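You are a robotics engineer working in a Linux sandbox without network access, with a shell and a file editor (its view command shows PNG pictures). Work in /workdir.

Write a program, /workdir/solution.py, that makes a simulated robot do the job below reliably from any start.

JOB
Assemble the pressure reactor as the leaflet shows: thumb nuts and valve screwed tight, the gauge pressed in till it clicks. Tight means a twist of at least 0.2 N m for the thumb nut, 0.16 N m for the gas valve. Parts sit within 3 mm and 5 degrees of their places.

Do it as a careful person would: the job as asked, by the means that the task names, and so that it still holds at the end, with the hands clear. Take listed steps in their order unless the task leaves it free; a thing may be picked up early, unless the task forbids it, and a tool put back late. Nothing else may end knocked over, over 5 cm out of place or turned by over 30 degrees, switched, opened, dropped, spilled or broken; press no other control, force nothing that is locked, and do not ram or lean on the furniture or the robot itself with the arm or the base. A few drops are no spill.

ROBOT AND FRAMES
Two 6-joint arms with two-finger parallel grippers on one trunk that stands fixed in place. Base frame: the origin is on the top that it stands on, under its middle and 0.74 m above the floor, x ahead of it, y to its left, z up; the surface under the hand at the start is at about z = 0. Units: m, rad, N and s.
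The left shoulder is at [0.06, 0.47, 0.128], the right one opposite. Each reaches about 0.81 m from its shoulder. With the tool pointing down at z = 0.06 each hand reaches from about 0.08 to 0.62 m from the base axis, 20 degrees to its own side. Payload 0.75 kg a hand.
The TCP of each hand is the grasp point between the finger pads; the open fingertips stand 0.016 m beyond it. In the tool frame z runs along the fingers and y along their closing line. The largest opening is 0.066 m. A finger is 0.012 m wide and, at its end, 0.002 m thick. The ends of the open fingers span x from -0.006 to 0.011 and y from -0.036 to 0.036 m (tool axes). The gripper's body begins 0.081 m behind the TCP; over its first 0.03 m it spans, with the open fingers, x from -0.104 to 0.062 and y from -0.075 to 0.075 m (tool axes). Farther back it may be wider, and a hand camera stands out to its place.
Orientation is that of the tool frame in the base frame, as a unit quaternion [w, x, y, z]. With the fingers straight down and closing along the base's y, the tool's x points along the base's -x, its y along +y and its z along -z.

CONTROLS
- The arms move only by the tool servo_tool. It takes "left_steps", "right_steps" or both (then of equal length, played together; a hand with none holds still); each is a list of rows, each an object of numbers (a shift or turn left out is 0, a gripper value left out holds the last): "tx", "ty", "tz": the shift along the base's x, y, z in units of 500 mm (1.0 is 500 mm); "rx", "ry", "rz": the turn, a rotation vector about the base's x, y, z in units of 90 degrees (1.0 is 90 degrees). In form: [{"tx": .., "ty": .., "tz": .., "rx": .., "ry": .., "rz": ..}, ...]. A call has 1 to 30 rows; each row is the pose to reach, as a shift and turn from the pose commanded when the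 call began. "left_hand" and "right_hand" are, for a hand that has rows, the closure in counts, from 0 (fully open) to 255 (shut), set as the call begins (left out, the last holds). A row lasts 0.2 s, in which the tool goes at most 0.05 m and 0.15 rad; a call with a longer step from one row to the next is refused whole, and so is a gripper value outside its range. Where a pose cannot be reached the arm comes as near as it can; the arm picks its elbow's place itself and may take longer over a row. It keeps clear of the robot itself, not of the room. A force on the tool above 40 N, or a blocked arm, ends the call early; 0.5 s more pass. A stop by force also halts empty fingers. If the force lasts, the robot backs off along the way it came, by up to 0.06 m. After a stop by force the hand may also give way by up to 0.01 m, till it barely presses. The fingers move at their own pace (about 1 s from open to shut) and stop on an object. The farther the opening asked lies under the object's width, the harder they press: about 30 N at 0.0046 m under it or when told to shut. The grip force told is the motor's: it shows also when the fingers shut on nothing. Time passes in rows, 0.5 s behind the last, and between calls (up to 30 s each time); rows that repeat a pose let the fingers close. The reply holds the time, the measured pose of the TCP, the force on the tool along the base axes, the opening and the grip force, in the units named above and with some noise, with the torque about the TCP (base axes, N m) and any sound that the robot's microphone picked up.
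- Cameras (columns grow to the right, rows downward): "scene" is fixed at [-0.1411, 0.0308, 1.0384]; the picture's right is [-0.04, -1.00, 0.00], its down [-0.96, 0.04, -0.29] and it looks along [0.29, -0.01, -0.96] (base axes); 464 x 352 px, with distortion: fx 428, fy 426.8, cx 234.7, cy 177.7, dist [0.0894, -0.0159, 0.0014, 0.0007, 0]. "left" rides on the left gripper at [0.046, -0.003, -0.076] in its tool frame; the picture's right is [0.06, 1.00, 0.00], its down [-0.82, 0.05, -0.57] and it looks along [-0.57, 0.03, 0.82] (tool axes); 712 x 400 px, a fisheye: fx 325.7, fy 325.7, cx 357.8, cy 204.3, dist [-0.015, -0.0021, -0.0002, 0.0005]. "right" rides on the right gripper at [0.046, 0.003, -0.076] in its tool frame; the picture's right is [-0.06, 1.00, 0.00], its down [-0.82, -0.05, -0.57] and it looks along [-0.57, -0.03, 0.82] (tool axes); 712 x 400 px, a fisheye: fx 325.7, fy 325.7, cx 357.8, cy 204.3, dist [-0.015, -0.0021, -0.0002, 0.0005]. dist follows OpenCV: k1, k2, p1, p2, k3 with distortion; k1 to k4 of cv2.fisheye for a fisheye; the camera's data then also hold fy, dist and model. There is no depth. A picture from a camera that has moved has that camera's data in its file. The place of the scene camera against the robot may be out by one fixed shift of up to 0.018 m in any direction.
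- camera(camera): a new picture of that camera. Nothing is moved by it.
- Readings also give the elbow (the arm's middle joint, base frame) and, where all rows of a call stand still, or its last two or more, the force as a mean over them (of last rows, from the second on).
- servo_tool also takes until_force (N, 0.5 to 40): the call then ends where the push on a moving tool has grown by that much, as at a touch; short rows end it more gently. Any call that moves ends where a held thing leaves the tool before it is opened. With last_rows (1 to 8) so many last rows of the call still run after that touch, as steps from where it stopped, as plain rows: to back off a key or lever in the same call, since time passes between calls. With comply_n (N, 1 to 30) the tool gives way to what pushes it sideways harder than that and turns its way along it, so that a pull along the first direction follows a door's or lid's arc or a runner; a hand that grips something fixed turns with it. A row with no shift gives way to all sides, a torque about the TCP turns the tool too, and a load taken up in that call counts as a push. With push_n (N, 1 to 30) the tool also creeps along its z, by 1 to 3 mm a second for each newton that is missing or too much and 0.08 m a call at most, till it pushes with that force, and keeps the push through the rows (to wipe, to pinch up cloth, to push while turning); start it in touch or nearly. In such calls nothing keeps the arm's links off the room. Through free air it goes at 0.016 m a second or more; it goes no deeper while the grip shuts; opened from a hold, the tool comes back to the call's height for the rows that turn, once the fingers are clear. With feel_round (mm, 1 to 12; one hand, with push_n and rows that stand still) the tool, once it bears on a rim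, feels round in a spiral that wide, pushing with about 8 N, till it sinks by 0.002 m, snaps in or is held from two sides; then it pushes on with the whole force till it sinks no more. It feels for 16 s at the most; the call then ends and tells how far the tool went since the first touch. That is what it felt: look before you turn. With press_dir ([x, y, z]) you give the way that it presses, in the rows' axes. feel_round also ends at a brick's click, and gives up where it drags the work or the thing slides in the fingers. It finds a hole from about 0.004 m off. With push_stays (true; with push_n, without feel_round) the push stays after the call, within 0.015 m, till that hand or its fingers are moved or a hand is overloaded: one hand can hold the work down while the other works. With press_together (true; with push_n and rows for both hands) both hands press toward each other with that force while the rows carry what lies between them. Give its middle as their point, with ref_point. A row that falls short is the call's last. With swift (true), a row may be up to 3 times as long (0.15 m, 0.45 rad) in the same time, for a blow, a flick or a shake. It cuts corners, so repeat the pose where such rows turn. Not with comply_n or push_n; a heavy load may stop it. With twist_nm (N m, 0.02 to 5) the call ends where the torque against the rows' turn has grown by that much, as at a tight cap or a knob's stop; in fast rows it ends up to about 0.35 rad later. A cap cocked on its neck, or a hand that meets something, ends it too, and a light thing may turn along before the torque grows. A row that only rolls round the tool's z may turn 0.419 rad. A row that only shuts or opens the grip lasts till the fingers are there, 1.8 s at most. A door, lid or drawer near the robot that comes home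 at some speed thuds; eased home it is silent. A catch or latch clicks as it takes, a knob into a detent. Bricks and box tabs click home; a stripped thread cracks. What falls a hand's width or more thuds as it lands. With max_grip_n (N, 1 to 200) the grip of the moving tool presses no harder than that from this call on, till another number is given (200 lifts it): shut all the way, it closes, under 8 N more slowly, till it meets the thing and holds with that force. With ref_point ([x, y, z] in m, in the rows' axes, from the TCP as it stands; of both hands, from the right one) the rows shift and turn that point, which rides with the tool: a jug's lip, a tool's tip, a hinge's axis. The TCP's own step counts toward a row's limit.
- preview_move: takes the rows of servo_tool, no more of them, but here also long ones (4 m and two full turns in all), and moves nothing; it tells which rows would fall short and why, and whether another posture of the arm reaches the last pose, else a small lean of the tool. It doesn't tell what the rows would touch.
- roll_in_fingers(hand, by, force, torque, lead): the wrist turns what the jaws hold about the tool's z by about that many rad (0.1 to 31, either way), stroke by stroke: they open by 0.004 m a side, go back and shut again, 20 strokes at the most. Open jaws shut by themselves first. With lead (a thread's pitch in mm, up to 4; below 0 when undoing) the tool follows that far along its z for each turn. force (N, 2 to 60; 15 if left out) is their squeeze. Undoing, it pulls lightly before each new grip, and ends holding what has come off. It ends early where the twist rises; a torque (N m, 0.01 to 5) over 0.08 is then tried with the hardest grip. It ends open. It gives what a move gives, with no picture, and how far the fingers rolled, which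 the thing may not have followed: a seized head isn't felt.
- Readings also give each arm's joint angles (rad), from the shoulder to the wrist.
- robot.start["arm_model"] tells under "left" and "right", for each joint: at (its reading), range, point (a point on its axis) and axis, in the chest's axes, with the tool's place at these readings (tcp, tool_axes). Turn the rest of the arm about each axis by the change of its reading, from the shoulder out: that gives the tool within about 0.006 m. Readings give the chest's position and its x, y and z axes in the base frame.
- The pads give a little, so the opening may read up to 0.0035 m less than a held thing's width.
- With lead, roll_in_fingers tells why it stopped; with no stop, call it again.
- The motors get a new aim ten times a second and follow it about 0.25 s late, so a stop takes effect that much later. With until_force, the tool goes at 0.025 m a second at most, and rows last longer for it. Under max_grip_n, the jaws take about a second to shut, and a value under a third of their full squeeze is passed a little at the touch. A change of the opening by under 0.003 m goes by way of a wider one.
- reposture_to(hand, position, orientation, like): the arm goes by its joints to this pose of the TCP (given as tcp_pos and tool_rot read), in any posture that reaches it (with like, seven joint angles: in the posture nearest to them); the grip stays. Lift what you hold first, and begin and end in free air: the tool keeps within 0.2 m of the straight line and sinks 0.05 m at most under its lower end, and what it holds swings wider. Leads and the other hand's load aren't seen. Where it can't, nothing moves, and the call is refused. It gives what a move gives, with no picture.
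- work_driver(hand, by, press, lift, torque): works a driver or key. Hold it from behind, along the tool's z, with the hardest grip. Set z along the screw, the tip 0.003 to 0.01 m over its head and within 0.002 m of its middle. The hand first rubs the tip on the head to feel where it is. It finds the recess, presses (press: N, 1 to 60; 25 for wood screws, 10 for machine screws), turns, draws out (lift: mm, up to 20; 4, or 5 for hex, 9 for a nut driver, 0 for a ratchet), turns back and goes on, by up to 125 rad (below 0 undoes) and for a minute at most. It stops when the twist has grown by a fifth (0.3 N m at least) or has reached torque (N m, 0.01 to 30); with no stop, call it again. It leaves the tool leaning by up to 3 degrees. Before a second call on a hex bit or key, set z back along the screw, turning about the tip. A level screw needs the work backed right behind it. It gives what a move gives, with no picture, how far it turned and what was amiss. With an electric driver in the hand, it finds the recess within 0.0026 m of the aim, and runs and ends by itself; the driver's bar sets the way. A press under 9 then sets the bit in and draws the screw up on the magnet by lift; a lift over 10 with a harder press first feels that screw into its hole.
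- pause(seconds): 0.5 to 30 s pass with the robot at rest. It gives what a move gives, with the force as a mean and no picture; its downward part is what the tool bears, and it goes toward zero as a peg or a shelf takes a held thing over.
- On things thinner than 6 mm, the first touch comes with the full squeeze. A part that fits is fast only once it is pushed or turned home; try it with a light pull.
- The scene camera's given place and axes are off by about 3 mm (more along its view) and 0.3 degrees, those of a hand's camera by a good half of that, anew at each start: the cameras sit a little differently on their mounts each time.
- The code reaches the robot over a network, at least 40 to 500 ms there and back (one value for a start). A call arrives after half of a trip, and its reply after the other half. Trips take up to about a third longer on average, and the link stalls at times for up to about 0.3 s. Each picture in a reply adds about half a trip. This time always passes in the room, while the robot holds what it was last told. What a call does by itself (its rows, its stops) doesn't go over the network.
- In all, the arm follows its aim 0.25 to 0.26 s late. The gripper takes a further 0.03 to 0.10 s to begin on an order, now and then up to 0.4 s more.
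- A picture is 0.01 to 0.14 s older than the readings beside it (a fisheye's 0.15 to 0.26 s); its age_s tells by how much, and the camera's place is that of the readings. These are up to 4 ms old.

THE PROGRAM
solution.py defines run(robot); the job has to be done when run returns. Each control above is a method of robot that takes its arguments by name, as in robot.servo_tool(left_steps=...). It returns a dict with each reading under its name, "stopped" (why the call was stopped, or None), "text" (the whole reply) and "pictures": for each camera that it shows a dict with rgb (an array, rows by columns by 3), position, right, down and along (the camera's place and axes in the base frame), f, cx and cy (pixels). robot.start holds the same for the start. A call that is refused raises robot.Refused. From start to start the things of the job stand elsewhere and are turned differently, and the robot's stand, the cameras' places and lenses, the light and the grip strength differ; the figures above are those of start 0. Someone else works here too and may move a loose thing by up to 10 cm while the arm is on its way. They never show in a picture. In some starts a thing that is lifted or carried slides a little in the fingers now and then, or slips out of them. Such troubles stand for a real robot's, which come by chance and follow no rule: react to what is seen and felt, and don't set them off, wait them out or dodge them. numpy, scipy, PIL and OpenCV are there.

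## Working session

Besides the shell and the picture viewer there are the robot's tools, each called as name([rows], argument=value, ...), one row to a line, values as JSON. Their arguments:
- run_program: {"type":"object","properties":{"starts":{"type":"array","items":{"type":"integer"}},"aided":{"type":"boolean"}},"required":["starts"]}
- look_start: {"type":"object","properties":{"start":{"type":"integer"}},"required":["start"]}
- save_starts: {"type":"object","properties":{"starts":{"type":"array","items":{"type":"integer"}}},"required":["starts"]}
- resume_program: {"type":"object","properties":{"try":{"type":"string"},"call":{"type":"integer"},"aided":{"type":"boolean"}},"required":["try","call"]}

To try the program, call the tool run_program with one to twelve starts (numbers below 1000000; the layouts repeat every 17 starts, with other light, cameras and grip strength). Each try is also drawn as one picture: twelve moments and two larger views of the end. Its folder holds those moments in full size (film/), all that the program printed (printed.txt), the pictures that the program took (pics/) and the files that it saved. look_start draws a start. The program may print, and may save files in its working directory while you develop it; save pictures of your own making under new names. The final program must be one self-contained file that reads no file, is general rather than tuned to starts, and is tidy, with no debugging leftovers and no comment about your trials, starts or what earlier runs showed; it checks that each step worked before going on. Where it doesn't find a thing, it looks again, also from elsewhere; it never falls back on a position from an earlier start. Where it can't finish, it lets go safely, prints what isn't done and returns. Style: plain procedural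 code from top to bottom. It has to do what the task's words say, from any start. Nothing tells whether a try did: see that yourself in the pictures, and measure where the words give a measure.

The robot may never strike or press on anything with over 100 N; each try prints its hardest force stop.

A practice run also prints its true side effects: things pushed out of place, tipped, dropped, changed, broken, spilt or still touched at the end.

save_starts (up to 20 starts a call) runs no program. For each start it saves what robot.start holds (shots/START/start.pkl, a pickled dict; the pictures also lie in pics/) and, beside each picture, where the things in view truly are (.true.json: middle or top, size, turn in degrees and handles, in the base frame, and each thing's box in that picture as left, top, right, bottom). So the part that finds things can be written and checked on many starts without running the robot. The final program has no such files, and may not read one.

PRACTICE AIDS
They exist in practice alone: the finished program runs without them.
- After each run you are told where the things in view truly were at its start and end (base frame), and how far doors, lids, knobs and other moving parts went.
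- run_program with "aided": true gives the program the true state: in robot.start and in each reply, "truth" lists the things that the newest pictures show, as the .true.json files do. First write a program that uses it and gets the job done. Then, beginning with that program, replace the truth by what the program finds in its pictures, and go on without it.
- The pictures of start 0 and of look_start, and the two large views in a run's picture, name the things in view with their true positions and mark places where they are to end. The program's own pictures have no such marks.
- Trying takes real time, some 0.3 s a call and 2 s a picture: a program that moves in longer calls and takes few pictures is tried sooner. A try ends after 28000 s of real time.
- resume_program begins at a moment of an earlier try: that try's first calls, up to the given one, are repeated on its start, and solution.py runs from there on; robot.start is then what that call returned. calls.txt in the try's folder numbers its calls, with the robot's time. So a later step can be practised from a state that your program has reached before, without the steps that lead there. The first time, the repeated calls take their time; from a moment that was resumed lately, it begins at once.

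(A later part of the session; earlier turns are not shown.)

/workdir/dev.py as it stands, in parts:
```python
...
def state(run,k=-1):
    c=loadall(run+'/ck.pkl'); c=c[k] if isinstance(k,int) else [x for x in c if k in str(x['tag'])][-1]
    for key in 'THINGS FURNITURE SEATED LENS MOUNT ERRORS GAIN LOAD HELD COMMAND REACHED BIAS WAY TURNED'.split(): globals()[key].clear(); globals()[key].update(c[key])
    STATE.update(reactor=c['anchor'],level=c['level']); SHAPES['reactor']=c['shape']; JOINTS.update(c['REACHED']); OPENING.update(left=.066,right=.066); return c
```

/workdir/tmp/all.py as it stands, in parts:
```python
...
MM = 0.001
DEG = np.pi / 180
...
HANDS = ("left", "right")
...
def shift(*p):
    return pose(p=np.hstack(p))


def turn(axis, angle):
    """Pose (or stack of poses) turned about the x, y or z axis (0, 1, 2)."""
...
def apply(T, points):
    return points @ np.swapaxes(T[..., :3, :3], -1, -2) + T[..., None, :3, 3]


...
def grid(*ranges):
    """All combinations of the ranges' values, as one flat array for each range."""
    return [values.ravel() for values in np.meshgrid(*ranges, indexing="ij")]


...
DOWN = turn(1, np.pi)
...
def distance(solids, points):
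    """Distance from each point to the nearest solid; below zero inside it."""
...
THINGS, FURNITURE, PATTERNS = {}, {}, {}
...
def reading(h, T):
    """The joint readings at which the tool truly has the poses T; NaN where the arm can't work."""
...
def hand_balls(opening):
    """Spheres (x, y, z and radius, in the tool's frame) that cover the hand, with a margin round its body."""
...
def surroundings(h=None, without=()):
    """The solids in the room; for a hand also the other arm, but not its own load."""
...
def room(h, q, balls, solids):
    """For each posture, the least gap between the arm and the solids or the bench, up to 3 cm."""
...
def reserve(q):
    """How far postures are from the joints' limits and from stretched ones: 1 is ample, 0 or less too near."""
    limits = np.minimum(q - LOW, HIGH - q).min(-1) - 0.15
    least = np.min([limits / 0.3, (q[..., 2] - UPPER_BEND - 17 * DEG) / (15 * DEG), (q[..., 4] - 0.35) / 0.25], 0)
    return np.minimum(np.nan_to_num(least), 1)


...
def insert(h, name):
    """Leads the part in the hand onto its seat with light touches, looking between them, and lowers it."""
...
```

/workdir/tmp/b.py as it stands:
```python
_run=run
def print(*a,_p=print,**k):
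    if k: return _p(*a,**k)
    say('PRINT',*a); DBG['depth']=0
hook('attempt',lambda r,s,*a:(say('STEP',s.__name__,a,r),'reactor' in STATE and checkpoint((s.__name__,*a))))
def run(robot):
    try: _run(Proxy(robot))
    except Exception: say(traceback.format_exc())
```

```bash
cd /workdir && python3 - <<'E'
import sys; sys.path.insert(0,'/workdir')
from dev import *
c=state('036_start131','fourth nut'); t=THINGS['fourth nut']; S=surroundings()
pitch,az=grid(np.arange(-84,85,4),np.arange(0,360,5)); B=hand_balls(.0342)
for reach in (4.2,2):
  T=t['pose']@shift(0,0,.025)@turn(2,az*DEG)@turn(1,pitch*DEG)@DOWN@shift(0,0,(reach-16)*MM)
  for h in HANDS:
    q=reading(h,np.array([T,T@shift(0,0,-.02),T@shift(0,0,-.045),shift(.05*Z)@T])); ok=np.flatnonzero(reserve(q).min(0)>0)
    g=np.min([room(h,q[j,ok],B,S) for j in range(3)],0)
    for k in np.argsort(-g)[:2]:
        P=apply(T[ok[k]],B[:,:3]); D=np.array([distance(S[i:i+1],P)-B[:,3] for i in range(len(S))]); o=np.argsort(D.min(0))[:4]
        print(reach,h,round(g[k]*1e3,1),pitch[ok[k]],az[ok[k]],[((B[b]*1e3).round().astype(int).tolist(),int(D[:,b].argmin()),round(D[:,b].min()*1e3,1)) for b in o])
E
```

```text
4.2 left 4.5 -48 275 [([0, -19, 11, 2], 46, np.float64(4.5)), ([0, 19, 11, 2], 46, np.float64(4.5)), ([5, -18, 15, 1], 46, np.float64(4.5)), ([5, 18, 15, 1], 46, np.float64(4.5))]
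4.2 left 4.0 -52 275 [([11, 56, -94, 30], 33, np.float64(4.0)), ([5, -18, 15, 1], 46, np.float64(4.5)), ([5, 18, 15, 1], 46, np.float64(4.5)), ([0, -19, 11, 2], 46, np.float64(4.5))]
4.2 right 1.7 -56 90 [([-13, 56, -94, 30], 8, np.float64(1.7)), ([11, -56, -94, 30], 33, np.float64(3.2)), ([5, 18, 15, 1], 46, np.float64(4.5)), ([5, -18, 15, 1], 46, np.float64(4.5))]
4.2 right 1.0 -28 115 [([-13, 56, -94, 30], 19, np.float64(1.0)), ([11, -56, -94, 30], 33, np.float64(1.7)), ([0, 19, 11, 2], 46, np.float64(4.5)), ([0, -19, 11, 2], 46, np.float64(4.5))]
2 left 4.5 -52 275 [([0, -18, 15, 1], 46, np.float64(4.5)), ([0, 18, 15, 1], 46, np.float64(4.5)), ([-6, -19, 11, 2], 46, np.float64(4.5)), ([-6, 19, 11, 2], 46, np.float64(4.5))]
2 left 4.5 -48 275 [([0, -18, 15, 1], 46, np.float64(4.5)), ([0, 18, 15, 1], 46, np.float64(4.5)), ([-6, -19, 11, 2], 46, np.float64(4.6)), ([-6, 19, 11, 2], 46, np.float64(4.6))]
2 right 3.0 -56 90 [([-13, 56, -94, 30], 8, np.float64(3.0)), ([11, -56, -94, 30], 33, np.float64(3.9)), ([0, -18, 15, 1], 46, np.float64(4.5)), ([0, 18, 15, 1], 46, np.float64(4.5))]
2 right 1.9 -28 115 [([-13, 56, -94, 30], 19, np.float64(1.9)), ([11, -56, -94, 30], 33, np.float64(2.3)), ([0, -18, 15, 1], 46, np.float64(4.5)), ([0, 18, 15, 1], 46, np.float64(4.5))]
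```

```bash
cd /workdir && wc -l src/*.py tmp/dbg.py tmp/b.py && cat src/a_geom.py src/b_shapes.py src/c_camera.py
```

```text
  148 src/a_geom.py
  142 src/b_shapes.py
  122 src/c_camera.py
  144 src/d_fit.py
  162 src/e_find.py
  121 src/f_clear.py
  194 src/g_motion.py
   92 src/h_look.py
   71 src/i_stock.py
  142 src/j_plan.py
  244 src/k_handle.py
  122 src/l_screw.py
   52 src/m_main.py
   88 tmp/dbg.py
    8 tmp/b.py
 1852 total
import cv2
import numpy as np
from scipy.spatial.transform import Rotation

cv2.setNumThreads(1)

MM = 0.001
DEG = np.pi / 180
X, Y, Z = np.eye(3)
HANDS = ("left", "right")
OTHER = {"left": "right", "right": "left"}


# ---------------------------------------------------------------- geometry

def pose(R=np.eye(3), p=(0, 0, 0)):
    R, p = np.asarray(R), np.asarray(p)
    T = np.zeros(np.broadcast_shapes(R.shape[:-2], p.shape[:-1]) + (4, 4))
    T[..., :3, :3], T[..., :3, 3], T[..., 3, 3] = R, p, 1
    return T


def shift(*p):
    return pose(p=np.hstack(p))


def turn(axis, angle):
    """Pose (or stack of poses) turned about the x, y or z axis (0, 1, 2)."""
    i, j = (axis + 1) % 3, (axis + 2) % 3
    T = np.zeros(np.shape(angle) + (4, 4))
    T[..., 3, 3] = T[..., axis, axis] = 1
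    T[..., i, i] = T[..., j, j] = np.cos(angle)
    T[..., j, i] = np.sin(angle)
    T[..., i, j] = -T[..., j, i]
    return T


def inverse(T):
    R = np.swapaxes(T[..., :3, :3], -1, -2)
    return pose(R, -(R @ T[..., :3, 3:])[..., 0])


def apply(T, points):
    return points @ np.swapaxes(T[..., :3, :3], -1, -2) + T[..., None, :3, 3]


def norm(v):
    return np.sqrt(np.einsum("...i,...i", v, v))


def unit(v):
    return v / (norm(v)[..., None] + 1e-12)


def wrap(angle, period=2 * np.pi):
    return (angle + period / 2) % period - period / 2


def rotvec(T):
    return Rotation.from_matrix(T[..., :3, :3]).as_rotvec()


def twist(x):
    """Pose from a rotation vector followed by a shift."""
    return pose(cv2.Rodrigues(np.array(x[:3], float))[0], x[3:])


def difference(A, B):
    """Turn and shift, in base axes, that take pose B to pose A."""
    return np.concatenate([rotvec(A @ inverse(B)), A[..., :3, 3] - B[..., :3, 3]], -1)


def grid(*ranges):
    """All combinations of the ranges' values, as one flat array for each range."""
    return [values.ravel() for values in np.meshgrid(*ranges, indexing="ij")]


def tilt(T):
    return np.arccos(np.clip(T[..., 2, 2], -1, 1))


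def yaw(T):
    return np.arctan2(T[..., 1, 0] - T[..., 0, 1], T[..., 0, 0] + T[..., 1, 1])


# ---------------------------------------------------------------- the arms

SHOULDER = {"left": np.array([0.06, 0.47, 0.128]), "right": np.array([0.06, -0.47, 0.128])}
SIGN = {"left": -1, "right": 1}
UPPER_ARM, UPPER_BEND, FOREARM, WRIST_TO_TCP = 0.30594, 0.1974, 0.3, 0.1997
LOW = np.array([-3.054, -1.815, 0.035, -3.054, -1.8326, -3.054])
HIGH = np.array([3.054, 1.2217, 3.1067, 3.054, 2.199, 3.054])
DOWN = turn(1, np.pi)
LOAD = {h: 0.0 for h in HANDS}


def links(h, q):
    """Frames at the shoulder, the elbow, the wrist (before and after its roll) and the TCP."""
    s = SIGN[h]
    waist = shift(SHOULDER[h]) @ turn(2, s * q[..., 0])
    elbow = waist @ turn(1, q[..., 1] + UPPER_BEND) @ shift(UPPER_ARM * Z) @ turn(1, q[..., 2] - UPPER_BEND)
    wrist = elbow @ shift(FOREARM * Z) @ turn(2, s * q[..., 3])
    tool = wrist @ turn(1, q[..., 4]) @ turn(2, s * q[..., 5]) @ shift(WRIST_TO_TCP * Z)
    return waist, elbow, wrist, tool


def forward(h, q):
    return links(h, q)[3]


def joint_axes(h, q):
    """Direction of each joint's axis, and a point on it."""
    waist, elbow, wrist, tool = links(h, q)
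    s = SIGN[h]
    axes = [s * waist[..., :3, 2], waist[..., :3, 1], elbow[..., :3, 1],
            s * wrist[..., :3, 2], wrist[..., :3, 1], s * tool[..., :3, 2]]
    points = [F[..., :3, 3] for F in (waist, waist, elbow, wrist, wrist, tool)]
    return np.stack(axes, -2), np.stack(points, -2)


def jacobian(h, q, point):
    """Turn (three rows) and shift of a point on the tool (three rows) for each joint."""
    axes, points = joint_axes(h, q)
    return np.swapaxes(np.concatenate([axes, np.cross(axes, point[..., None, :] - points)], -1), -1, -2)


def solve_arm(h, T):
    """Joint angles for tool poses, with the elbow up; NaN out of reach."""
    s = SIGN[h]
    w = T[..., :3, 3] - T[..., :3, 2] * WRIST_TO_TCP - SHOULDER[h]
    azimuth = np.arctan2(w[..., 1], w[..., 0])
    c = (norm(w) ** 2 - UPPER_ARM ** 2 - FOREARM ** 2) / (2 * UPPER_ARM * FOREARM)
    bend = np.arccos(np.where(np.abs(c) < 1, c, np.nan))
    lean = np.arctan2(norm(w[..., :2]), w[..., 2]) - np.arctan2(FOREARM * np.sin(bend), UPPER_ARM + FOREARM * c)
    M = turn(1, -lean - bend) @ turn(2, -azimuth) @ T
    return np.stack([s * azimuth, lean - UPPER_BEND, bend + UPPER_BEND, s * np.arctan2(M[..., 1, 2], M[..., 0, 2]),
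                     tilt(M), s * np.arctan2(M[..., 2, 1], -M[..., 2, 0])], -1)


def weight_torque(h, q):
    """Torque of the arm's weight and load about each joint; the links bend under it."""
    axes, points = joint_axes(h, q)
    hand = 0.55 * points[..., 3, :] + 0.45 * points[..., 5, :]
    torque = 0
    for mass, centre, joints in ((0.8, points[..., 1:3, :].mean(-2), 2), (0.75, points[..., 2:4, :].mean(-2), 3),
                                 (0.6, hand, 5), (LOAD[h], points[..., 5, :], 5)):
        torque = torque + (np.cross(centre[..., None, :] - points, -9.8 * mass * Z) * axes).sum(-1) * (np.arange(6) < joints)
    return torque


# ---------------------------------------------------------------- shapes

BENCH, STEEL, WHITE, BLACK, BRASS, RED, GREEN, BLUE = range(8)
SOLID = np.dtype([("pose", float, (4, 4)), ("half", float, 3), ("flare", float, 4), ("round", bool),
                  ("bore", float), ("colour", int), ("edges", bool)])


def block(x, y, z, colour, place=np.eye(4), edges=True, flare=(0, 0, 0, 0)):
    """A box that spans the ranges x, y and z, in mm; flare leans its four sides."""
    low, high = np.array([x, y, z], float).T * MM
    return np.array([(place @ shift((low + high) / 2), (high - low) / 2, flare, False, 0, colour, edges)], SOLID)


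def drum(radius, z, colour, place=np.eye(4), edges=True, bore=0):
    """A cylinder or tube along z, in mm."""
    solid = block((-radius, radius), (-radius, radius), z, colour, place, edges)
    solid["round"], solid["bore"] = True, bore * MM
    return solid


def joined(*shapes):
    return np.concatenate([np.zeros(0, SOLID), *shapes])


def placed(shape, T):
    shape = shape.copy()
    shape["pose"] = T @ shape["pose"]
    return shape


STUDS = [shift(x * 0.029, y * 0.029, 0) for x, y in ((1, 1), (-1, -1), (1, -1), (-1, 1))]
SIDEWAYS = turn(1, np.pi / 2)
SHAPES = {
    "reactor": joined(block((-65, 65), (-65, 65), (0, 10), BLUE), drum(44, (10, 81.5), BLUE), drum(31, (81.5, 99), BLACK),
                      drum(52, (99, 112), STEEL, bore=22.5), *[drum(3.7, (112, 140), STEEL, T) for T in STUDS],
                      block((-12, 12), (-88, 88), (0, 8), STEEL, edges=False)),
    "liner": joined(drum(22, (0, 91), WHITE, bore=18), drum(18, (0, 5), WHITE, edges=False)),
    "lid": joined(drum(22, (6, 15), WHITE), drum(17.5, (0, 6), WHITE)),
    "gasket": drum(29, (0, 6), RED, bore=23.3),
    "head": joined(drum(52, (0, 9), STEEL), drum(26, (9, 23), STEEL), drum(9, (23, 31), STEEL, edges=False),
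                   drum(4.5, (31, 42), STEEL), *[drum(4.3, (9, 9.1), BLACK, T) for T in STUDS]),
    "nut": joined(drum(12.6, (19, 31), BRASS), drum(8, (0, 19), BRASS)),
    "valve": joined(drum(9.2, (22, 29), GREEN, shift(0, 0, 0.0315) @ SIDEWAYS), drum(9, (44, 60), BRASS),
                    block((-12.6, 12.6), (-12.6, 12.6), (14, 43.6), STEEL), drum(9, (0, 14), STEEL)),
    "gauge": joined(drum(24.8, (-10.7, 10.7), BLACK, shift(0, 0, 0.05) @ SIDEWAYS), drum(7.6, (13, 26), BRASS),
                    drum(4, (0, 13), BRASS), drum(23, (10.7, 11), WHITE, shift(0, 0, 0.05) @ SIDEWAYS)),
    "board": block((-110, 110), (-65, 65), (0, 12), WHITE),
    "stand": joined(drum(26, (-14, 0), WHITE, edges=False), drum(21, (0, 5), WHITE)),
    "leaflet": block((0, 3), (-210, 210), (0, 297), WHITE, turn(1, 27 * DEG)),
}


def hand_shape(opening):
    finger = joined(block((-16, 20), (0, 14), (-50, 16), BLACK, edges=False, flare=(-0.39, -0.33, -0.36, 0)),
                    block((-26, 32), (0, 28), (-73, -50), BLACK, edges=False))
    mirrored = finger.copy()
    mirrored["pose"][:, 1, 3] *= -1
    mirrored["flare"] = finger["flare"][:, [0, 1, 3, 2]]
    return joined(placed(finger, shift(0, opening / 2, 0)), placed(mirrored, shift(0, -opening / 2, 0)),
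                  block((-32, 30), (-75, 75), (-112, -73), BLACK, edges=False),
                  block((-118, -32), (-36, 36), (-190, -88), BLACK, edges=False), drum(38, (-230, -112), BLACK, edges=False))


def arm_shape(h, q):
    waist, elbow, wrist, _ = links(h, q)
    upper = waist @ turn(1, q[1])
    return joined(drum(35, (-30, 330), BLACK, upper, False), drum(35, (-60, 320), BLACK, elbow, False),
                  drum(75, (-128, 30), BLACK, waist, False))


def cast(solids, eye, directions):
    """How far each ray runs till it meets a solid, and which one it meets (-1: none)."""
    R, offset = solids["pose"][:, :3, :3], solids["pose"][:, :3, 3] - eye
    size = norm(solids["half"]) + np.abs(solids["flare"]).sum(1) * solids["half"][:, 2]
    gap = (offset ** 2).sum(1) - size ** 2
    ray, k = np.nonzero(directions @ offset.T > np.where(gap > 0, np.sqrt(np.abs(gap)), -np.inf))
    o = -(offset[:, None] @ R)[k, 0]
    v = np.einsum("ni,nij->nj", directions[ray], R[k]) + 1e-12
    half, flare = solids["half"][k], solids["flare"][k]

    def outward(p):
        p = np.repeat(p, 2, 1) * [1, -1, 1, -1, 1, -1]
        p[:, :4] -= flare * p[:, 4:5]
        return p

    def circle(radius):
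        a, b = (v[:, :2] ** 2).sum(1), (o[:, :2] * v[:, :2]).sum(1)
        root = np.sqrt(np.maximum(b * b - a * ((o[:, :2] ** 2).sum(1) - radius ** 2), 0))
        return (-b - root) / a, (-b + root) / a

    rate = outward(v)
    t = (np.repeat(half, 2, 1) - outward(o)) / rate
    enter, leave = circle(np.where(solids["round"][k], half[:, 0], 9))
    near = np.maximum(np.where(rate < 0, t, -np.inf).max(1), enter)
    far = np.minimum(np.where(rate > 0, t, np.inf).min(1), leave)
    enter, leave = circle(solids["bore"][k])
    near = np.where((near > enter) & (near < leave), leave, near)
    depth = np.full((len(directions), len(solids) + 1), np.inf)
    depth[ray, k + 1] = np.where((far > near) & (near > 0), near, np.inf)
    return depth.min(1), depth.argmin(1) - 1


def outline(solids, eye, spacing):
    """Points on the edges and contours of solids as seen from the eye, and the edges' directions."""
    points, tangents = [np.zeros((0, 3))], [np.zeros((0, 3))]
    for solid in solids[solids["edges"]]:
        T, half = solid["pose"], solid["half"]
        o = (eye - T[:3, 3]) @ T[:3, :3]
        step, lines, p, t = spacing * norm(o), [], [], []
        if solid["round"]:
            for radius, z in ((half[0], half[2]), (half[0] * (half[2] > MM), -half[2]), (solid["bore"], half[2])):
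                a = np.linspace(0, 2 * np.pi, int(np.clip(2 * np.pi * radius / step, 8, 72)) * (radius > 0), endpoint=False)
                p.append(np.c_[radius * np.cos(a), radius * np.sin(a), z + 0 * a])
                t.append(np.c_[-np.sin(a), np.cos(a), 0 * a])
            if norm(o[:2]) > 1.05 * half[0] and half[2] > MM:
                a = np.arctan2(o[1], o[0]) + np.array([1, -1]) * np.arccos(half[0] / norm(o[:2]))
                lines = [(2, np.array([np.cos(b), np.sin(b), 0])) for b in a]
        else:
            lines = [(k, np.roll([0, a, b], k)) for k in range(3) for a in (1, -1) for b in (1, -1)]
        for k, middle in lines:
            n = int(np.clip(2 * half[k] / step, 2, 30))
            t.append(np.tile(np.eye(3)[k], (n, 1)))
            p.append((middle + t[-1] * ((2 * np.arange(n) + 1) / n - 1)[:, None]) * half)
        points.append(apply(T, np.vstack(p)))
        tangents.append(np.vstack(t) @ T[:3, :3].T)
    return np.vstack(points), np.vstack(tangents)


def distance(solids, points):
    """Distance from each point to the nearest solid; below zero inside it."""
    best = np.full(points.shape[:-1], 1.0)
    for solid in solids:
        p = (points - solid["pose"][:3, 3]) @ solid["pose"][:3, :3]
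        out = np.abs(p) - solid["half"]
        if solid["round"]:
            radius = np.hypot(p[..., 0], p[..., 1])
            out[..., 0] = np.maximum(radius - solid["half"][0], solid["bore"] - radius if solid["bore"] else -1)
            out[..., 1] = -1
        best = np.minimum(best, norm(np.maximum(out, 0)) + np.minimum(out.max(-1), 0))
    return best


# ---------------------------------------------------------------- cameras and calibration

# For each arm: joint offsets, sag under its own weight, turn and shift of the camera on its mount.
DOUBT = np.r_[np.array([2, 1, 1, 4, 3, 4, 0.15, 0.15, 0.15, 0.2, 0.2, 0.2]) * DEG, [1.5 * MM] * 3]
ERRORS = {h: np.zeros(15) for h in HANDS}
MOUNT, LENS = {}, {}


def bent(h, q, errors=None):
    """True joint angles for readings."""
    errors = ERRORS[h] if errors is None else errors
    return q + errors[:6] + weight_torque(h, q) * np.r_[0, errors[6:8], 0, errors[8], 0]


def camera_mount(h, errors=None):
    return MOUNT[h] @ twist((ERRORS[h] if errors is None else errors)[9:])


def camera_pose(h, q, errors=None):
    return forward(h, bent(h, q, errors)) @ camera_mount(h, errors)


def project(h, camera, points):
    lens, p = LENS[h], (points - camera[:3, 3]) @ camera[:3, :3]
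    r = np.hypot(p[..., 0], p[..., 1]) + 1e-12
    angle = np.arctan2(r, p[..., 2])
    square, (k1, k2, k3, k4) = np.minimum(angle, 1.6) ** 2, map(float, lens["dist"])
    scale = angle * (1 + square * (k1 + square * (k2 + square * (k3 + square * k4)))) / r
    return np.stack([p[..., 0] * scale * lens["f"] + lens["cx"], p[..., 1] * scale * lens["fy"] + lens["cy"]], -1)


def rays(h, pixels):
    """Directions, in the camera's axes, in which pixels look."""
    lens = LENS[h]
    p = (pixels - [lens["cx"], lens["cy"]]) / [lens["f"], lens["fy"]]
    angle = r = norm(p) + 1e-12
    for _ in range(3):
        angle = r / np.polyval([*lens["dist"][::-1], 1], angle ** 2)
    return np.concatenate([p * (np.sin(angle) / r)[..., None], np.cos(angle)[..., None]], -1)


def in_frame(h, pixels, margin=3):
    lens = LENS[h]
    inside = ((pixels > margin) & (pixels < np.array(lens["size"]) - 1 - margin)).all(-1)
    return inside & (norm(pixels - [lens["cx"], lens["cy"]]) < 1.05 * lens["f"] - margin)


def sample(image, pixels):
    flat = pixels.reshape(-1, 2).astype(np.float32)
    padded = np.vstack([flat, np.zeros((1024 - len(flat) % 1024, 2), np.float32)]).reshape(-1, 1024, 2)
    values = cv2.remap(image, padded, None, cv2.INTER_LINEAR, borderMode=cv2.BORDER_REPLICATE)
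    return values.reshape(-1, *image.shape[2:])[:len(flat)].reshape(pixels.shape[:-1] + image.shape[2:]).astype(np.float32)


def robot_in(view):
    """The solids of both arms as they stood when the picture was taken."""
    h, shapes = view["hand"], []
    for side in HANDS:
        q = bent(side, view["q"][side])
        tool = view["pose"] @ inverse(camera_mount(h)) if side == h else forward(side, q)
        shapes += [placed(hand_shape(view["opening"][side]), tool), arm_shape(side, q)]
    return joined(*shapes)


def features(view):
    """Directions and descriptors of the picture's marks that are not on the robot."""
    h, camera = view["hand"], view["pose"]
    grey = cv2.cvtColor(view["rgb"], cv2.COLOR_RGB2GRAY)
    marks, descriptors = cv2.SIFT_create(1200, contrastThreshold=0.015).detectAndCompute(grey, None)
    if len(marks) < 8:
        return np.zeros((0, 3)), np.zeros((0, 128), np.float32)
    pixels = cv2.KeyPoint_convert(marks).astype(float) - 0.25
    around = rays(h, pixels[:, None] + [[0, 0], [9, 0], [-9, 0], [0, 9], [0, -9]])
    hidden = cast(robot_in(view), camera[:3, 3], around.reshape(-1, 3) @ camera[:3, :3].T)[1].reshape(-1, 5).max(1) >= 0
    keep = ~hidden & in_frame(h, pixels, 6)
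    return around[keep, 0], np.sqrt(descriptors / descriptors.sum(1, keepdims=True))[keep]


def matches(views):
    """Marks that two pictures share: the pictures' numbers and the two directions."""
    found, pairs = [features(view) for view in views], []
    for i, (a, first) in enumerate(found):
        for j, (b, second) in enumerate(found[:i]):
            if min(len(a), len(b)) < 8:
                continue
            likeness = first @ second.T
            best = likeness.argmax(1)
            top = 1 - np.partition(likeness, -2, 1)[:, -2:]
            good = np.flatnonzero((top[:, 1] < 0.6 * top[:, 0]) & (likeness.argmax(0)[best] == np.arange(len(a))))
            good = good[np.argsort(top[good, 1] / top[good, 0])[:80]]
            pairs.append(np.c_[np.full(len(good), i), np.full(len(good), j), a[good], b[best[good]]])
    return np.vstack(pairs)


def calibrate(views):
    """Finds the arms' errors at which the rays to shared marks meet. Gives the number of marks that agree."""
    pairs = matches(views)
    i, j = pairs[:, :2].T.astype(int)
    hands = np.array([view["hand"] for view in views])
    q = np.array([view["q"][view["hand"]] for view in views])

    def misses(x):
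        T = np.zeros((len(views), 4, 4))
        for h, errors in zip(HANDS, x.reshape(2, -1) * DOUBT):
            T[hands == h] = camera_pose(h, q[hands == h], errors)
        a, b = np.einsum("nij,nj->ni", T[i, :3, :3], pairs[:, 2:5]), np.einsum("nij,nj->ni", T[j, :3, :3], pairs[:, 5:])
        base = T[i, :3, 3] - T[j, :3, 3]
        across = np.cross(a, base)
        return (across * b).sum(1) / np.sqrt((across ** 2 + np.cross(b, base) ** 2).sum(1) + 1e-5) * LENS["left"]["f"]

    x = np.concatenate([ERRORS[h] / DOUBT for h in HANDS])
    for scale in (30, 20, 14, 10, 7, 5, 3, 2, 1.4, 1, 0.7, 0.5, 0.5, 0.5):
        miss = misses(x)
        J = np.stack([misses(x + 1e-4 * step) - miss for step in np.eye(len(x))], 1) / 1e-4
        weight = 1 / (1 + (miss / scale) ** 2) ** 2 / (2 * scale) ** 2
        x = x - np.linalg.solve((J.T * weight) @ J + np.eye(len(x)), (J.T * weight) @ miss + x)
    ERRORS.update(zip(HANDS, x.reshape(2, -1) * DOUBT))
    for view in views:
        view["pose"] = camera_pose(view["hand"], view["q"][view["hand"]])
    return int((np.abs(misses(x)) < 1).sum())
```

```bash
cd /workdir && cat src/d_fit.py src/e_find.py
```

```text
# ---------------------------------------------------------------- fitting shapes to pictures

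BENCH_COLOUR = np.array([112, 124, 128])
GAIN = {h: np.ones(3) for h in HANDS}


def balance(views):
    """Sets each camera's gains so that the bench looks the same in all light."""
    grid = np.stack(np.meshgrid(np.arange(0.06, 0.36, 0.01), np.arange(-0.4, 0.4, 0.01), [0.0]), -1).reshape(-1, 3)
    for h in HANDS:
        colours = np.vstack([sample(view["rgb"], pixels[seen]) for view in views if view["hand"] == h
                             for pixels, seen in [sight(view, grid, robot_in(view))]])
        GAIN[h] = (BENCH_COLOUR / np.median(colours, 0)).astype(np.float32)


def sight(view, points, solids):
    """Where points lie in the picture, and whether they show there."""
    eye = view["pose"][:3, 3]
    pixels = project(view["hand"], view["pose"], points)
    seen = in_frame(view["hand"], pixels)
    seen[seen] = cast(solids, eye, unit(points[seen] - eye))[0] > norm(points[seen] - eye) - 0.4 * MM
    return pixels, seen


def colours_at(view, pixels):
    return sample(view["rgb"], pixels) * GAIN[view["hand"]]


def ramp(value, low, high):
    return np.clip((value - low) / (high - low), 0, 1)


def likeness(rgb):
    """How well balanced pixel colours pass for each of the materials."""
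    r, g, b = np.moveaxis(np.log(rgb + 6), -1, 0)
    red = ramp(r - g, 0.3, 0.5) * ramp(r - b, 0.25, 0.5) * ramp(g - b - 0.8 * (r - g), 0.1, -0.2)
    brass = ramp(g - b, 0.15, 0.4) * ramp(r - g, -0.15, -0.03) * (1 - red)
    green = ramp(g - r, 0.25, 0.45) * ramp(g - b, 0.12, 0.35)
    blue = ramp(b - r, 0.25, 0.45) * (1 - green)
    plain = 1 - np.maximum(np.maximum(red, brass), green)
    black = ramp(g, 4.5, 4.1) * plain * (1 - blue)
    white = ramp(b - r, 0.12, 0.075) * ramp(g, 4.0, 4.5) * plain
    return np.stack([plain * (1 - 0.7 * black), 0.3 + 0.7 * plain, white, black, brass, red, green, blue], -1)


def contour(view, shape, scene, spacing=0.011):
    """The edge points of a shape that show in a picture, with the materials on their two sides."""
    h, camera = view["hand"], view["pose"]
    points, tangents = outline(shape, camera[:3, 3], spacing)
    pixels, seen = sight(view, points, scene)
    points, pixels = points[seen], pixels[seen]
    along = unit(project(h, camera, points + 1e-5 * tangents[seen]) - pixels)
    beside = pixels[:, None] + np.array([[-1.5], [1.5]]) * (along[:, None, ::-1] * [-1, 1])
    met = cast(scene, camera[:3, 3], rays(h, beside).reshape(-1, 3) @ camera[:3, :3].T)[1].reshape(-1, 2)
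    sides = np.append(scene["colour"], BENCH)[met]
    keep = (sides != BLACK).any(1)
    return points[keep], tangents[seen][keep], sides[keep], np.where(met[:, 0] == met[:, 1], 0.4, 1)[keep]


def seek_edges(view, points, tangents, sides, blur):
    """For each contour point: its normal in the picture, the pixels to the best edge along it, and how good that is."""
    h, camera = view["hand"], view["pose"]
    pixels = project(h, camera, points)
    along = unit(project(h, camera, points + 1e-5 * tangents) - pixels)
    normal = along[:, ::-1] * [-1, 1]
    step = 0.5 if blur < 2 else 1.0
    k, reach = int(1 / step), np.ceil(2.2 * blur) + 2
    s = np.arange(-reach, reach + 0.1, step)
    rgb = colours_at(view, pixels[:, None, None] + s[:, None, None] * normal[:, None, None] + [[-1], [1]] * along[:, None, None]).mean(2)
    level = np.sqrt(rgb + 8)
    slope = norm(level[:, 3 * k:-k] - level[:, k:-3 * k])
    like, n = likeness(rgb), np.arange(len(points))
    before, after = like[n, :, sides[:, 0]], like[n, :, sides[:, 1]]
    change = (before[:, :-4 * k] - before[:, 4 * k:]) + (after[:, 4 * k:] - after[:, :-4 * k])
    fitting = (0.3 + 0.7 * before[:, :-4 * k] * after[:, 4 * k:]) * np.clip(1 + 0.5 * change, 0.3, 1.3)
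    peak = (slope[:, 1:-1] >= slope[:, 2:]) & (slope[:, 1:-1] > slope[:, :-2])
    s = s[2 * k + 1:-2 * k - 1]
    merit = peak * (slope ** 2 / (slope ** 2 + 0.5) * fitting)[:, 1:-1] * np.exp(-0.5 * (s / blur) ** 2)
    best = merit.argmax(1)
    a, b, c = (slope[n, best + d] for d in range(3))
    return normal, s[best] + step * np.clip(0.5 * (a - c) / (a - 2 * b + c - 1e-9), -0.5, 0.5), np.minimum(merit[n, best], 1)


def body(kind, T, doubt=None):
    """A thing at a pose; doubt (turns, then shifts, along base axes) frees it for fitting."""
    return dict(kind=kind, pose=T, doubt=doubt)


def solids_of(things):
    return joined(*[placed(SHAPES[thing["kind"]], thing["pose"]) for thing in things])


def middle(thing):
    return (thing["pose"] @ SHAPES[thing["kind"]]["pose"][0])[:3, 3]


def nudged(T, x, centre):
    return shift(centre) @ twist(x) @ shift(-centre) @ T


def pose_in(view, thing):
    """Where a thing was when a picture was taken: what a hand holds drifts with it."""
    return view["drift"] @ thing["pose"] if "drift" in view and "grasp" in thing else thing["pose"]


def fit(things, views, blurs, others=()):
    """Moves the things, and the cameras that are in doubt, till the contours lie on the pictures' edges."""
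    items = [*things, *views]
    prior = np.concatenate([np.array(item.get("doubt") or [1e-7] * 6) ** -2 for item in items])
    moved = np.zeros(len(prior))
    for turn_number, blur in enumerate(blurs):
        centres = [middle(thing) for thing in things] + [view["pose"][:3, 3] for view in views]
        if turn_number % 2 == 0:
            scene, contours = solids_of(others), []
            for v, view in enumerate(views):
                seen = [body(thing["kind"], pose_in(view, thing)) for thing in things]
                solids = joined(solids_of(seen), scene, robot_in(view))
                for t, thing in enumerate(seen):
                    points, tangents, sides, weight = contour(view, solids_of([thing]), solids)
                    if len(points):
                        contours.append((t, v, apply(inverse(thing["pose"]), points), tangents @ thing["pose"][:3, :3], sides, weight))
        H, g, score = np.diag(prior), -prior * moved, np.zeros((len(things), len(views), 2))
        for t, v, points, tangents, sides, weight in contours:
            T, view, c = pose_in(views[v], things[t]), views[v], len(things) + v
            points = apply(T, points)
            reach = blur * max(1, 0.22 / norm(points.mean(0) - centres[c]))
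            normal, offset, merit = seek_edges(view, points, tangents @ T[:3, :3].T, sides, reach)
            pixels = project(view["hand"], view["pose"], points[:, None] + 1e-6 * np.eye(4, 3, -1))
            rate = ((pixels[:, 1:] - pixels[:, :1]) * normal[:, None]).sum(-1) * 1e6
            J = np.c_[np.cross(points - centres[t], rate), rate, np.cross(rate, points - centres[c]), -rate]
            where = np.r_[6 * t:6 * t + 6, 6 * c:6 * c + 6]
            weighted = J.T * (merit * weight / (0.5 + 0.25 * reach) ** 2)
            H[np.ix_(where, where)] += weighted @ J
            g[where] += weighted @ offset
            score[t, v] = merit @ weight, weight.sum()
        x = np.linalg.solve(H, g)
        moved += x
        for item, step, centre in zip(items, x.reshape(-1, 6), centres):
            item["pose"] = nudged(item["pose"], step, centre)
    spread = np.sqrt(np.diag(np.linalg.inv(H))).reshape(-1, 6)
    for thing, tally, error in zip(things, score, spread):
        thing.update(match=tally[:, 0].sum() / (tally[:, 1].sum() + 3), shown=tally[:, 1].sum(), error=error, tally=tally)


# ---------------------------------------------------------------- finding things

THINGS, FURNITURE, PATTERNS = {}, {}, {}
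POLE = joined(drum(46, (0, 45), BLACK, edges=False), drum(40, (45, 115), BLACK, edges=False),
              drum(22, (0, 900), BLACK, shift(0, 0, 0.09) @ turn(1, -20 * DEG), False),
              *[drum(115, (0, 22), BLACK, shift(*SHOULDER[h][:2], 0), False) for h in HANDS])


def attitudes(tilts, headings, spins=(0,)):
    t, a, s = (np.array(values) * DEG for values in grid(tilts, headings, spins))
    return turn(2, a) @ turn(1, t) @ turn(2, s)


ROUND = range(0, 360, 24)
ANY_WAY = np.vstack([attitudes([0], range(0, 360, 15)), attitudes([55, 70, 90, 108, 125], ROUND, range(0, 360, 30))])
ATTITUDES = {
    "reactor": attitudes([0], range(-40, 50, 10)), "leaflet": attitudes([0], range(-12, 13, 4)),
    "board": attitudes([0], range(-90, 90, 5)), "head": attitudes([0], range(0, 90, 10)),
    "liner": np.vstack([attitudes([0], [0]), attitudes([90], range(0, 360, 15))]),
    "lid": np.vstack([attitudes([0, 180], [0]), attitudes([25, 155], range(0, 360, 45))]),
    "gasket": np.vstack([attitudes([0], [0]), attitudes([15, 35], range(0, 360, 45))]),
    "nut": np.vstack([attitudes([0, 180], [0]), attitudes([78, 95], ROUND)]), "valve": ANY_WAY, "gauge": ANY_WAY,
}


def marks_in(view, blur):
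    """For each pixel: its likeness to the materials, and the edges near it as a tensor."""
    rgb = cv2.GaussianBlur(view["rgb"].astype(np.float32), None, 0.8) * GAIN[view["hand"]]
    u, v = (cv2.Sobel(np.sqrt(rgb + 8), -1, *order) / 4 for order in ((1, 0), (0, 1)))
    tensor = np.stack([(u * u).sum(-1), (u * v).sum(-1), (v * v).sum(-1)], -1)
    tensor /= tensor[..., :1] + tensor[..., 2:] + 0.5
    return [cv2.GaussianBlur(maps, None, blur) for maps in (likeness(rgb)[..., WHITE:], tensor * max(1, 0.7 * blur))]


def depths_in(view, solids):
    """How far the view is free of the solids and the robot, at every fourth pixel."""
    h, camera = view["hand"], view["pose"]
    pixels = np.stack(np.meshgrid(*[np.arange(0, size, 4.0) for size in LENS[h]["size"]]), -1)
    directions = rays(h, pixels).reshape(-1, 3) @ camera[:3, :3].T
    depth = cast(joined(solids, robot_in(view)), camera[:3, 3], directions)[0].reshape(pixels.shape[:2])
    return cv2.erode((depth.clip(max=0.6) * in_frame(h, pixels)).astype(np.float32), np.ones((3, 3)))


def gather(views, low, high, pitch, known):
    """Cuts a box into cells. For each: the level edges that the pictures show there, and the mean likeness to the materials."""
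    x, y, z = (np.arange(a, b, pitch) for a, b in zip(low, high))
    sums = np.zeros((len(z), len(x) * len(y), 9), np.float32)
    layer = np.transpose(grid(x, y, [0.0])).astype(np.float32)
    for view in views:
        h, camera = view["hand"], view["pose"].astype(np.float32)
        (materials, edges), free = marks_in(view, 0.35 * pitch * LENS[h]["f"] / max(camera[2, 3], 0.15)), depths_in(view, known)
        for height, total in zip(z, sums):
            points = layer + np.float32(height * Z)
            pixels = project(h, camera, points)
            seen = np.flatnonzero(norm(points - camera[:3, 3]) < sample(free, pixels / 4))
            (a, b), (c, d) = (rate.reshape(-1, 2)[seen].T for rate in np.gradient(pixels.reshape(len(x), len(y), 2), axis=(0, 1)))
            uu, uv, vv = sample(edges, pixels[seen]).T
            xx, yy = uu * a * a + 2 * uv * a * b + vv * b * b, uu * c * c + 2 * uv * c * d + vv * d * d
            xy, strength = uu * a * c + uv * (a * d + b * c) + vv * b * d, (uu + vv) / (xx + yy + 1e-9)
            total[seen] += np.c_[(yy - xx) * strength, -2 * xy * strength, sample(materials, pixels[seen]), np.ones_like(uu)]
    cells = (sums[..., :8] / (sums[..., 8:] + 0.7)).reshape(len(z), len(x), len(y), 8)
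    dark = known[known["colour"] == BLACK]
    open_bench = np.min([distance(dark, layer + height * Z) for height in (0.03, 0.09)], 0) > 0.025
    return dict(low=np.array(low), pitch=pitch, cells=cells, views=views, open=open_bench.reshape(len(x), len(y)))


def lowest(shape):
    """The height of a shape's lowest point."""
    up, half = np.abs(shape["pose"][:, 2, :3]), shape["half"]
    down = np.where(shape["round"], norm(up[:, :2]) * half[:, 0] + up[:, 2] * half[:, 2], (up * half).sum(1))
    return (shape["pose"][:, 2, 3] - down).min()


def resting(kind, T):
    """The pose at which a thing in an attitude rests on the origin."""
    return shift(*-(T @ SHAPES[kind]["pose"][0])[:2, 3], -lowest(placed(SHAPES[kind], T))) @ T


def inner_points(kind):
    """Points spread through the solids of a kind of thing."""
    random = np.random.default_rng(0)
    spread = [(solid, apply(solid["pose"][0], random.uniform(-0.95, 0.95, (200, 3)) * solid["half"][0])) for solid in SHAPES[kind][:, None]]
    return np.vstack([points[distance(solid, points) < 0][:24] for solid, points in spread])


def patterns(kind):
    """For each attitude of a resting thing: its pose, and the points, channels and weights that tell it in the cells."""
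    if kind not in PATTERNS:
        shape, inner, PATTERNS[kind] = SHAPES[kind], inner_points(kind), []
        above, aslant = 2 * Z, apply(turn(2, np.arange(3) * 120 * DEG), np.array([[1.0, 0, 1.7]]))[:, 0]
        for T in ATTITUDES[kind]:
            T = resting(kind, T)
            solids = placed(shape, T)
            edge, tangents = outline(solids, above, norm(shape["half"][0]) / 12)
            level = (tangents[:, 0] + 1j * tangents[:, 1]) ** 2
            shown = (cast(solids, above, unit(edge - above))[0] > norm(edge - above) - 2 * MM) & (np.abs(level) > 0.6)
            edge, level = edge[shown], level[shown] / shown.sum()
            thirds = [apply(T, inner[k::3]) for k in range(3)]
            colours = np.hstack([solids["colour"][cast(solids, eye, unit(part - eye))[1]] for eye, part in zip(aslant, thirds)])
            telling = np.where(colours == STEEL, 0.2, 1)
            PATTERNS[kind].append((T, np.vstack([edge, edge, *thirds]), np.r_[np.repeat([0, 1], len(edge)), np.maximum(colours, WHITE)],
                                   np.r_[level.real, level.imag, 0.6 * telling / telling.sum()]))
    return PATTERNS[kind]


def guesses(kind, field, supports):
    """Poses on the supports at which a kind of thing may rest, with their scores, best first."""
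    cells, pitch = field["cells"], field["pitch"]
    cue = cv2.blur(cells[..., max(SHAPES[kind]["colour"][0], WHITE)].max(0), (2, 2))
    if kind in ("gasket", "gauge"):
        cue = 4 * cv2.blur(cue * field["open"], (13, 13))
    if kind == "gauge":
        cue *= 0.3 + cv2.dilate(cells[..., BRASS].max(0) * field["open"], np.ones((25, 25)))
    spots = np.argwhere(cue > 0.25)
    spots = spots[np.argsort(-cue[tuple(spots.T)])[:400000 // len(ATTITUDES[kind])]]
    found, starts = [], (spots @ cells.strides[1:3])[:, None] // 4
    for T, points, channels, weights in patterns(kind) if len(spots) else []:
        for support in supports:
            steps = np.round((points + Z * (support - field["low"][2])) / pitch).astype(int)[:, [2, 0, 1]]
            use = (steps[:, 0] >= 0) & (steps[:, 0] < len(cells))
            scores = cells.take(starts + (steps @ cells.strides[:3] // 4 + channels)[use], mode="clip") @ weights[use]
            for _ in range(6):
                best = scores.argmax()
                found.append((scores[best], np.r_[field["low"][:2] + spots[best] * pitch, support], T))
                scores[np.abs(spots - spots[best]).max(1) * pitch < 0.02] = -1
    return ((score, shift(spot) @ T) for score, spot, T in sorted(found, key=lambda guess: -guess[0]))


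def nearest_views(thing, views, count):
    """The pictures that show a thing best."""
    points, others = apply(thing["pose"], inner_points(thing["kind"])[::3]), [t for t in THINGS.values() if t is not thing]
    shown = [sight(view, points, joined(solids_of(others), robot_in(view)))[1].mean() / norm(view["pose"][:3, 3] - points[0])
             for view in views]
    return [views[k] for k in np.argsort(shown)[::-1][:count] if shown[k] > 0]


def resting_doubt(T, shifts=5 * MM):
    """A thing that stands on its foot or its head can't lean."""
    lean = 0.015 if abs(T[2, 2]) > 0.995 else 0.15
    return [lean, lean, 0.2, shifts, shifts, 0.6 * shifts]


def find(kind, field, supports):
    """The thing of this kind that best fits the pictures and isn't where a known thing is; None if none does."""
    known, points = joined(POLE, solids_of(THINGS.values())), inner_points(kind)
    blurs = [6, 4, 3, 2, 1.5, 1.5] if field["pitch"] > 5 * MM else [3, 2.5, 2, 1.5, 1.2, 1.2]
    tried, rivals = [], []
    for score, T in guesses(kind, field, supports):
        enough = any(rival["match"] > 0.56 and (len(tried) >= 6 or score < 0.7 * rival["score"]) for rival in rivals)
        if enough or len(tried) == 20 or score < 0.25:
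            break
        new = all(norm(apply(T, points) - other).mean() > 0.4 * norm(points.std(0)) for other in tried)
        if new and (distance(known, apply(T, points)) < -MM).mean() < 0.15:
            tried.append(apply(T, points))
            thing = dict(body(kind, T, resting_doubt(T, 1.3 * field["pitch"])), score=score)
            fit([thing], nearest_views(thing, field["views"], 6), blurs, THINGS.values())
            if thing["match"] > 0.48 and (distance(known, apply(thing["pose"], points)) < -2 * MM).mean() < 0.15:
                rivals.append(thing)
    most = max([thing["shown"] for thing in rivals], default=1)
    return max(rivals, key=lambda thing: (thing["match"] - 0.35) * (thing["shown"] / most) ** 0.5 + 0.7 * thing["score"], default=None)
```

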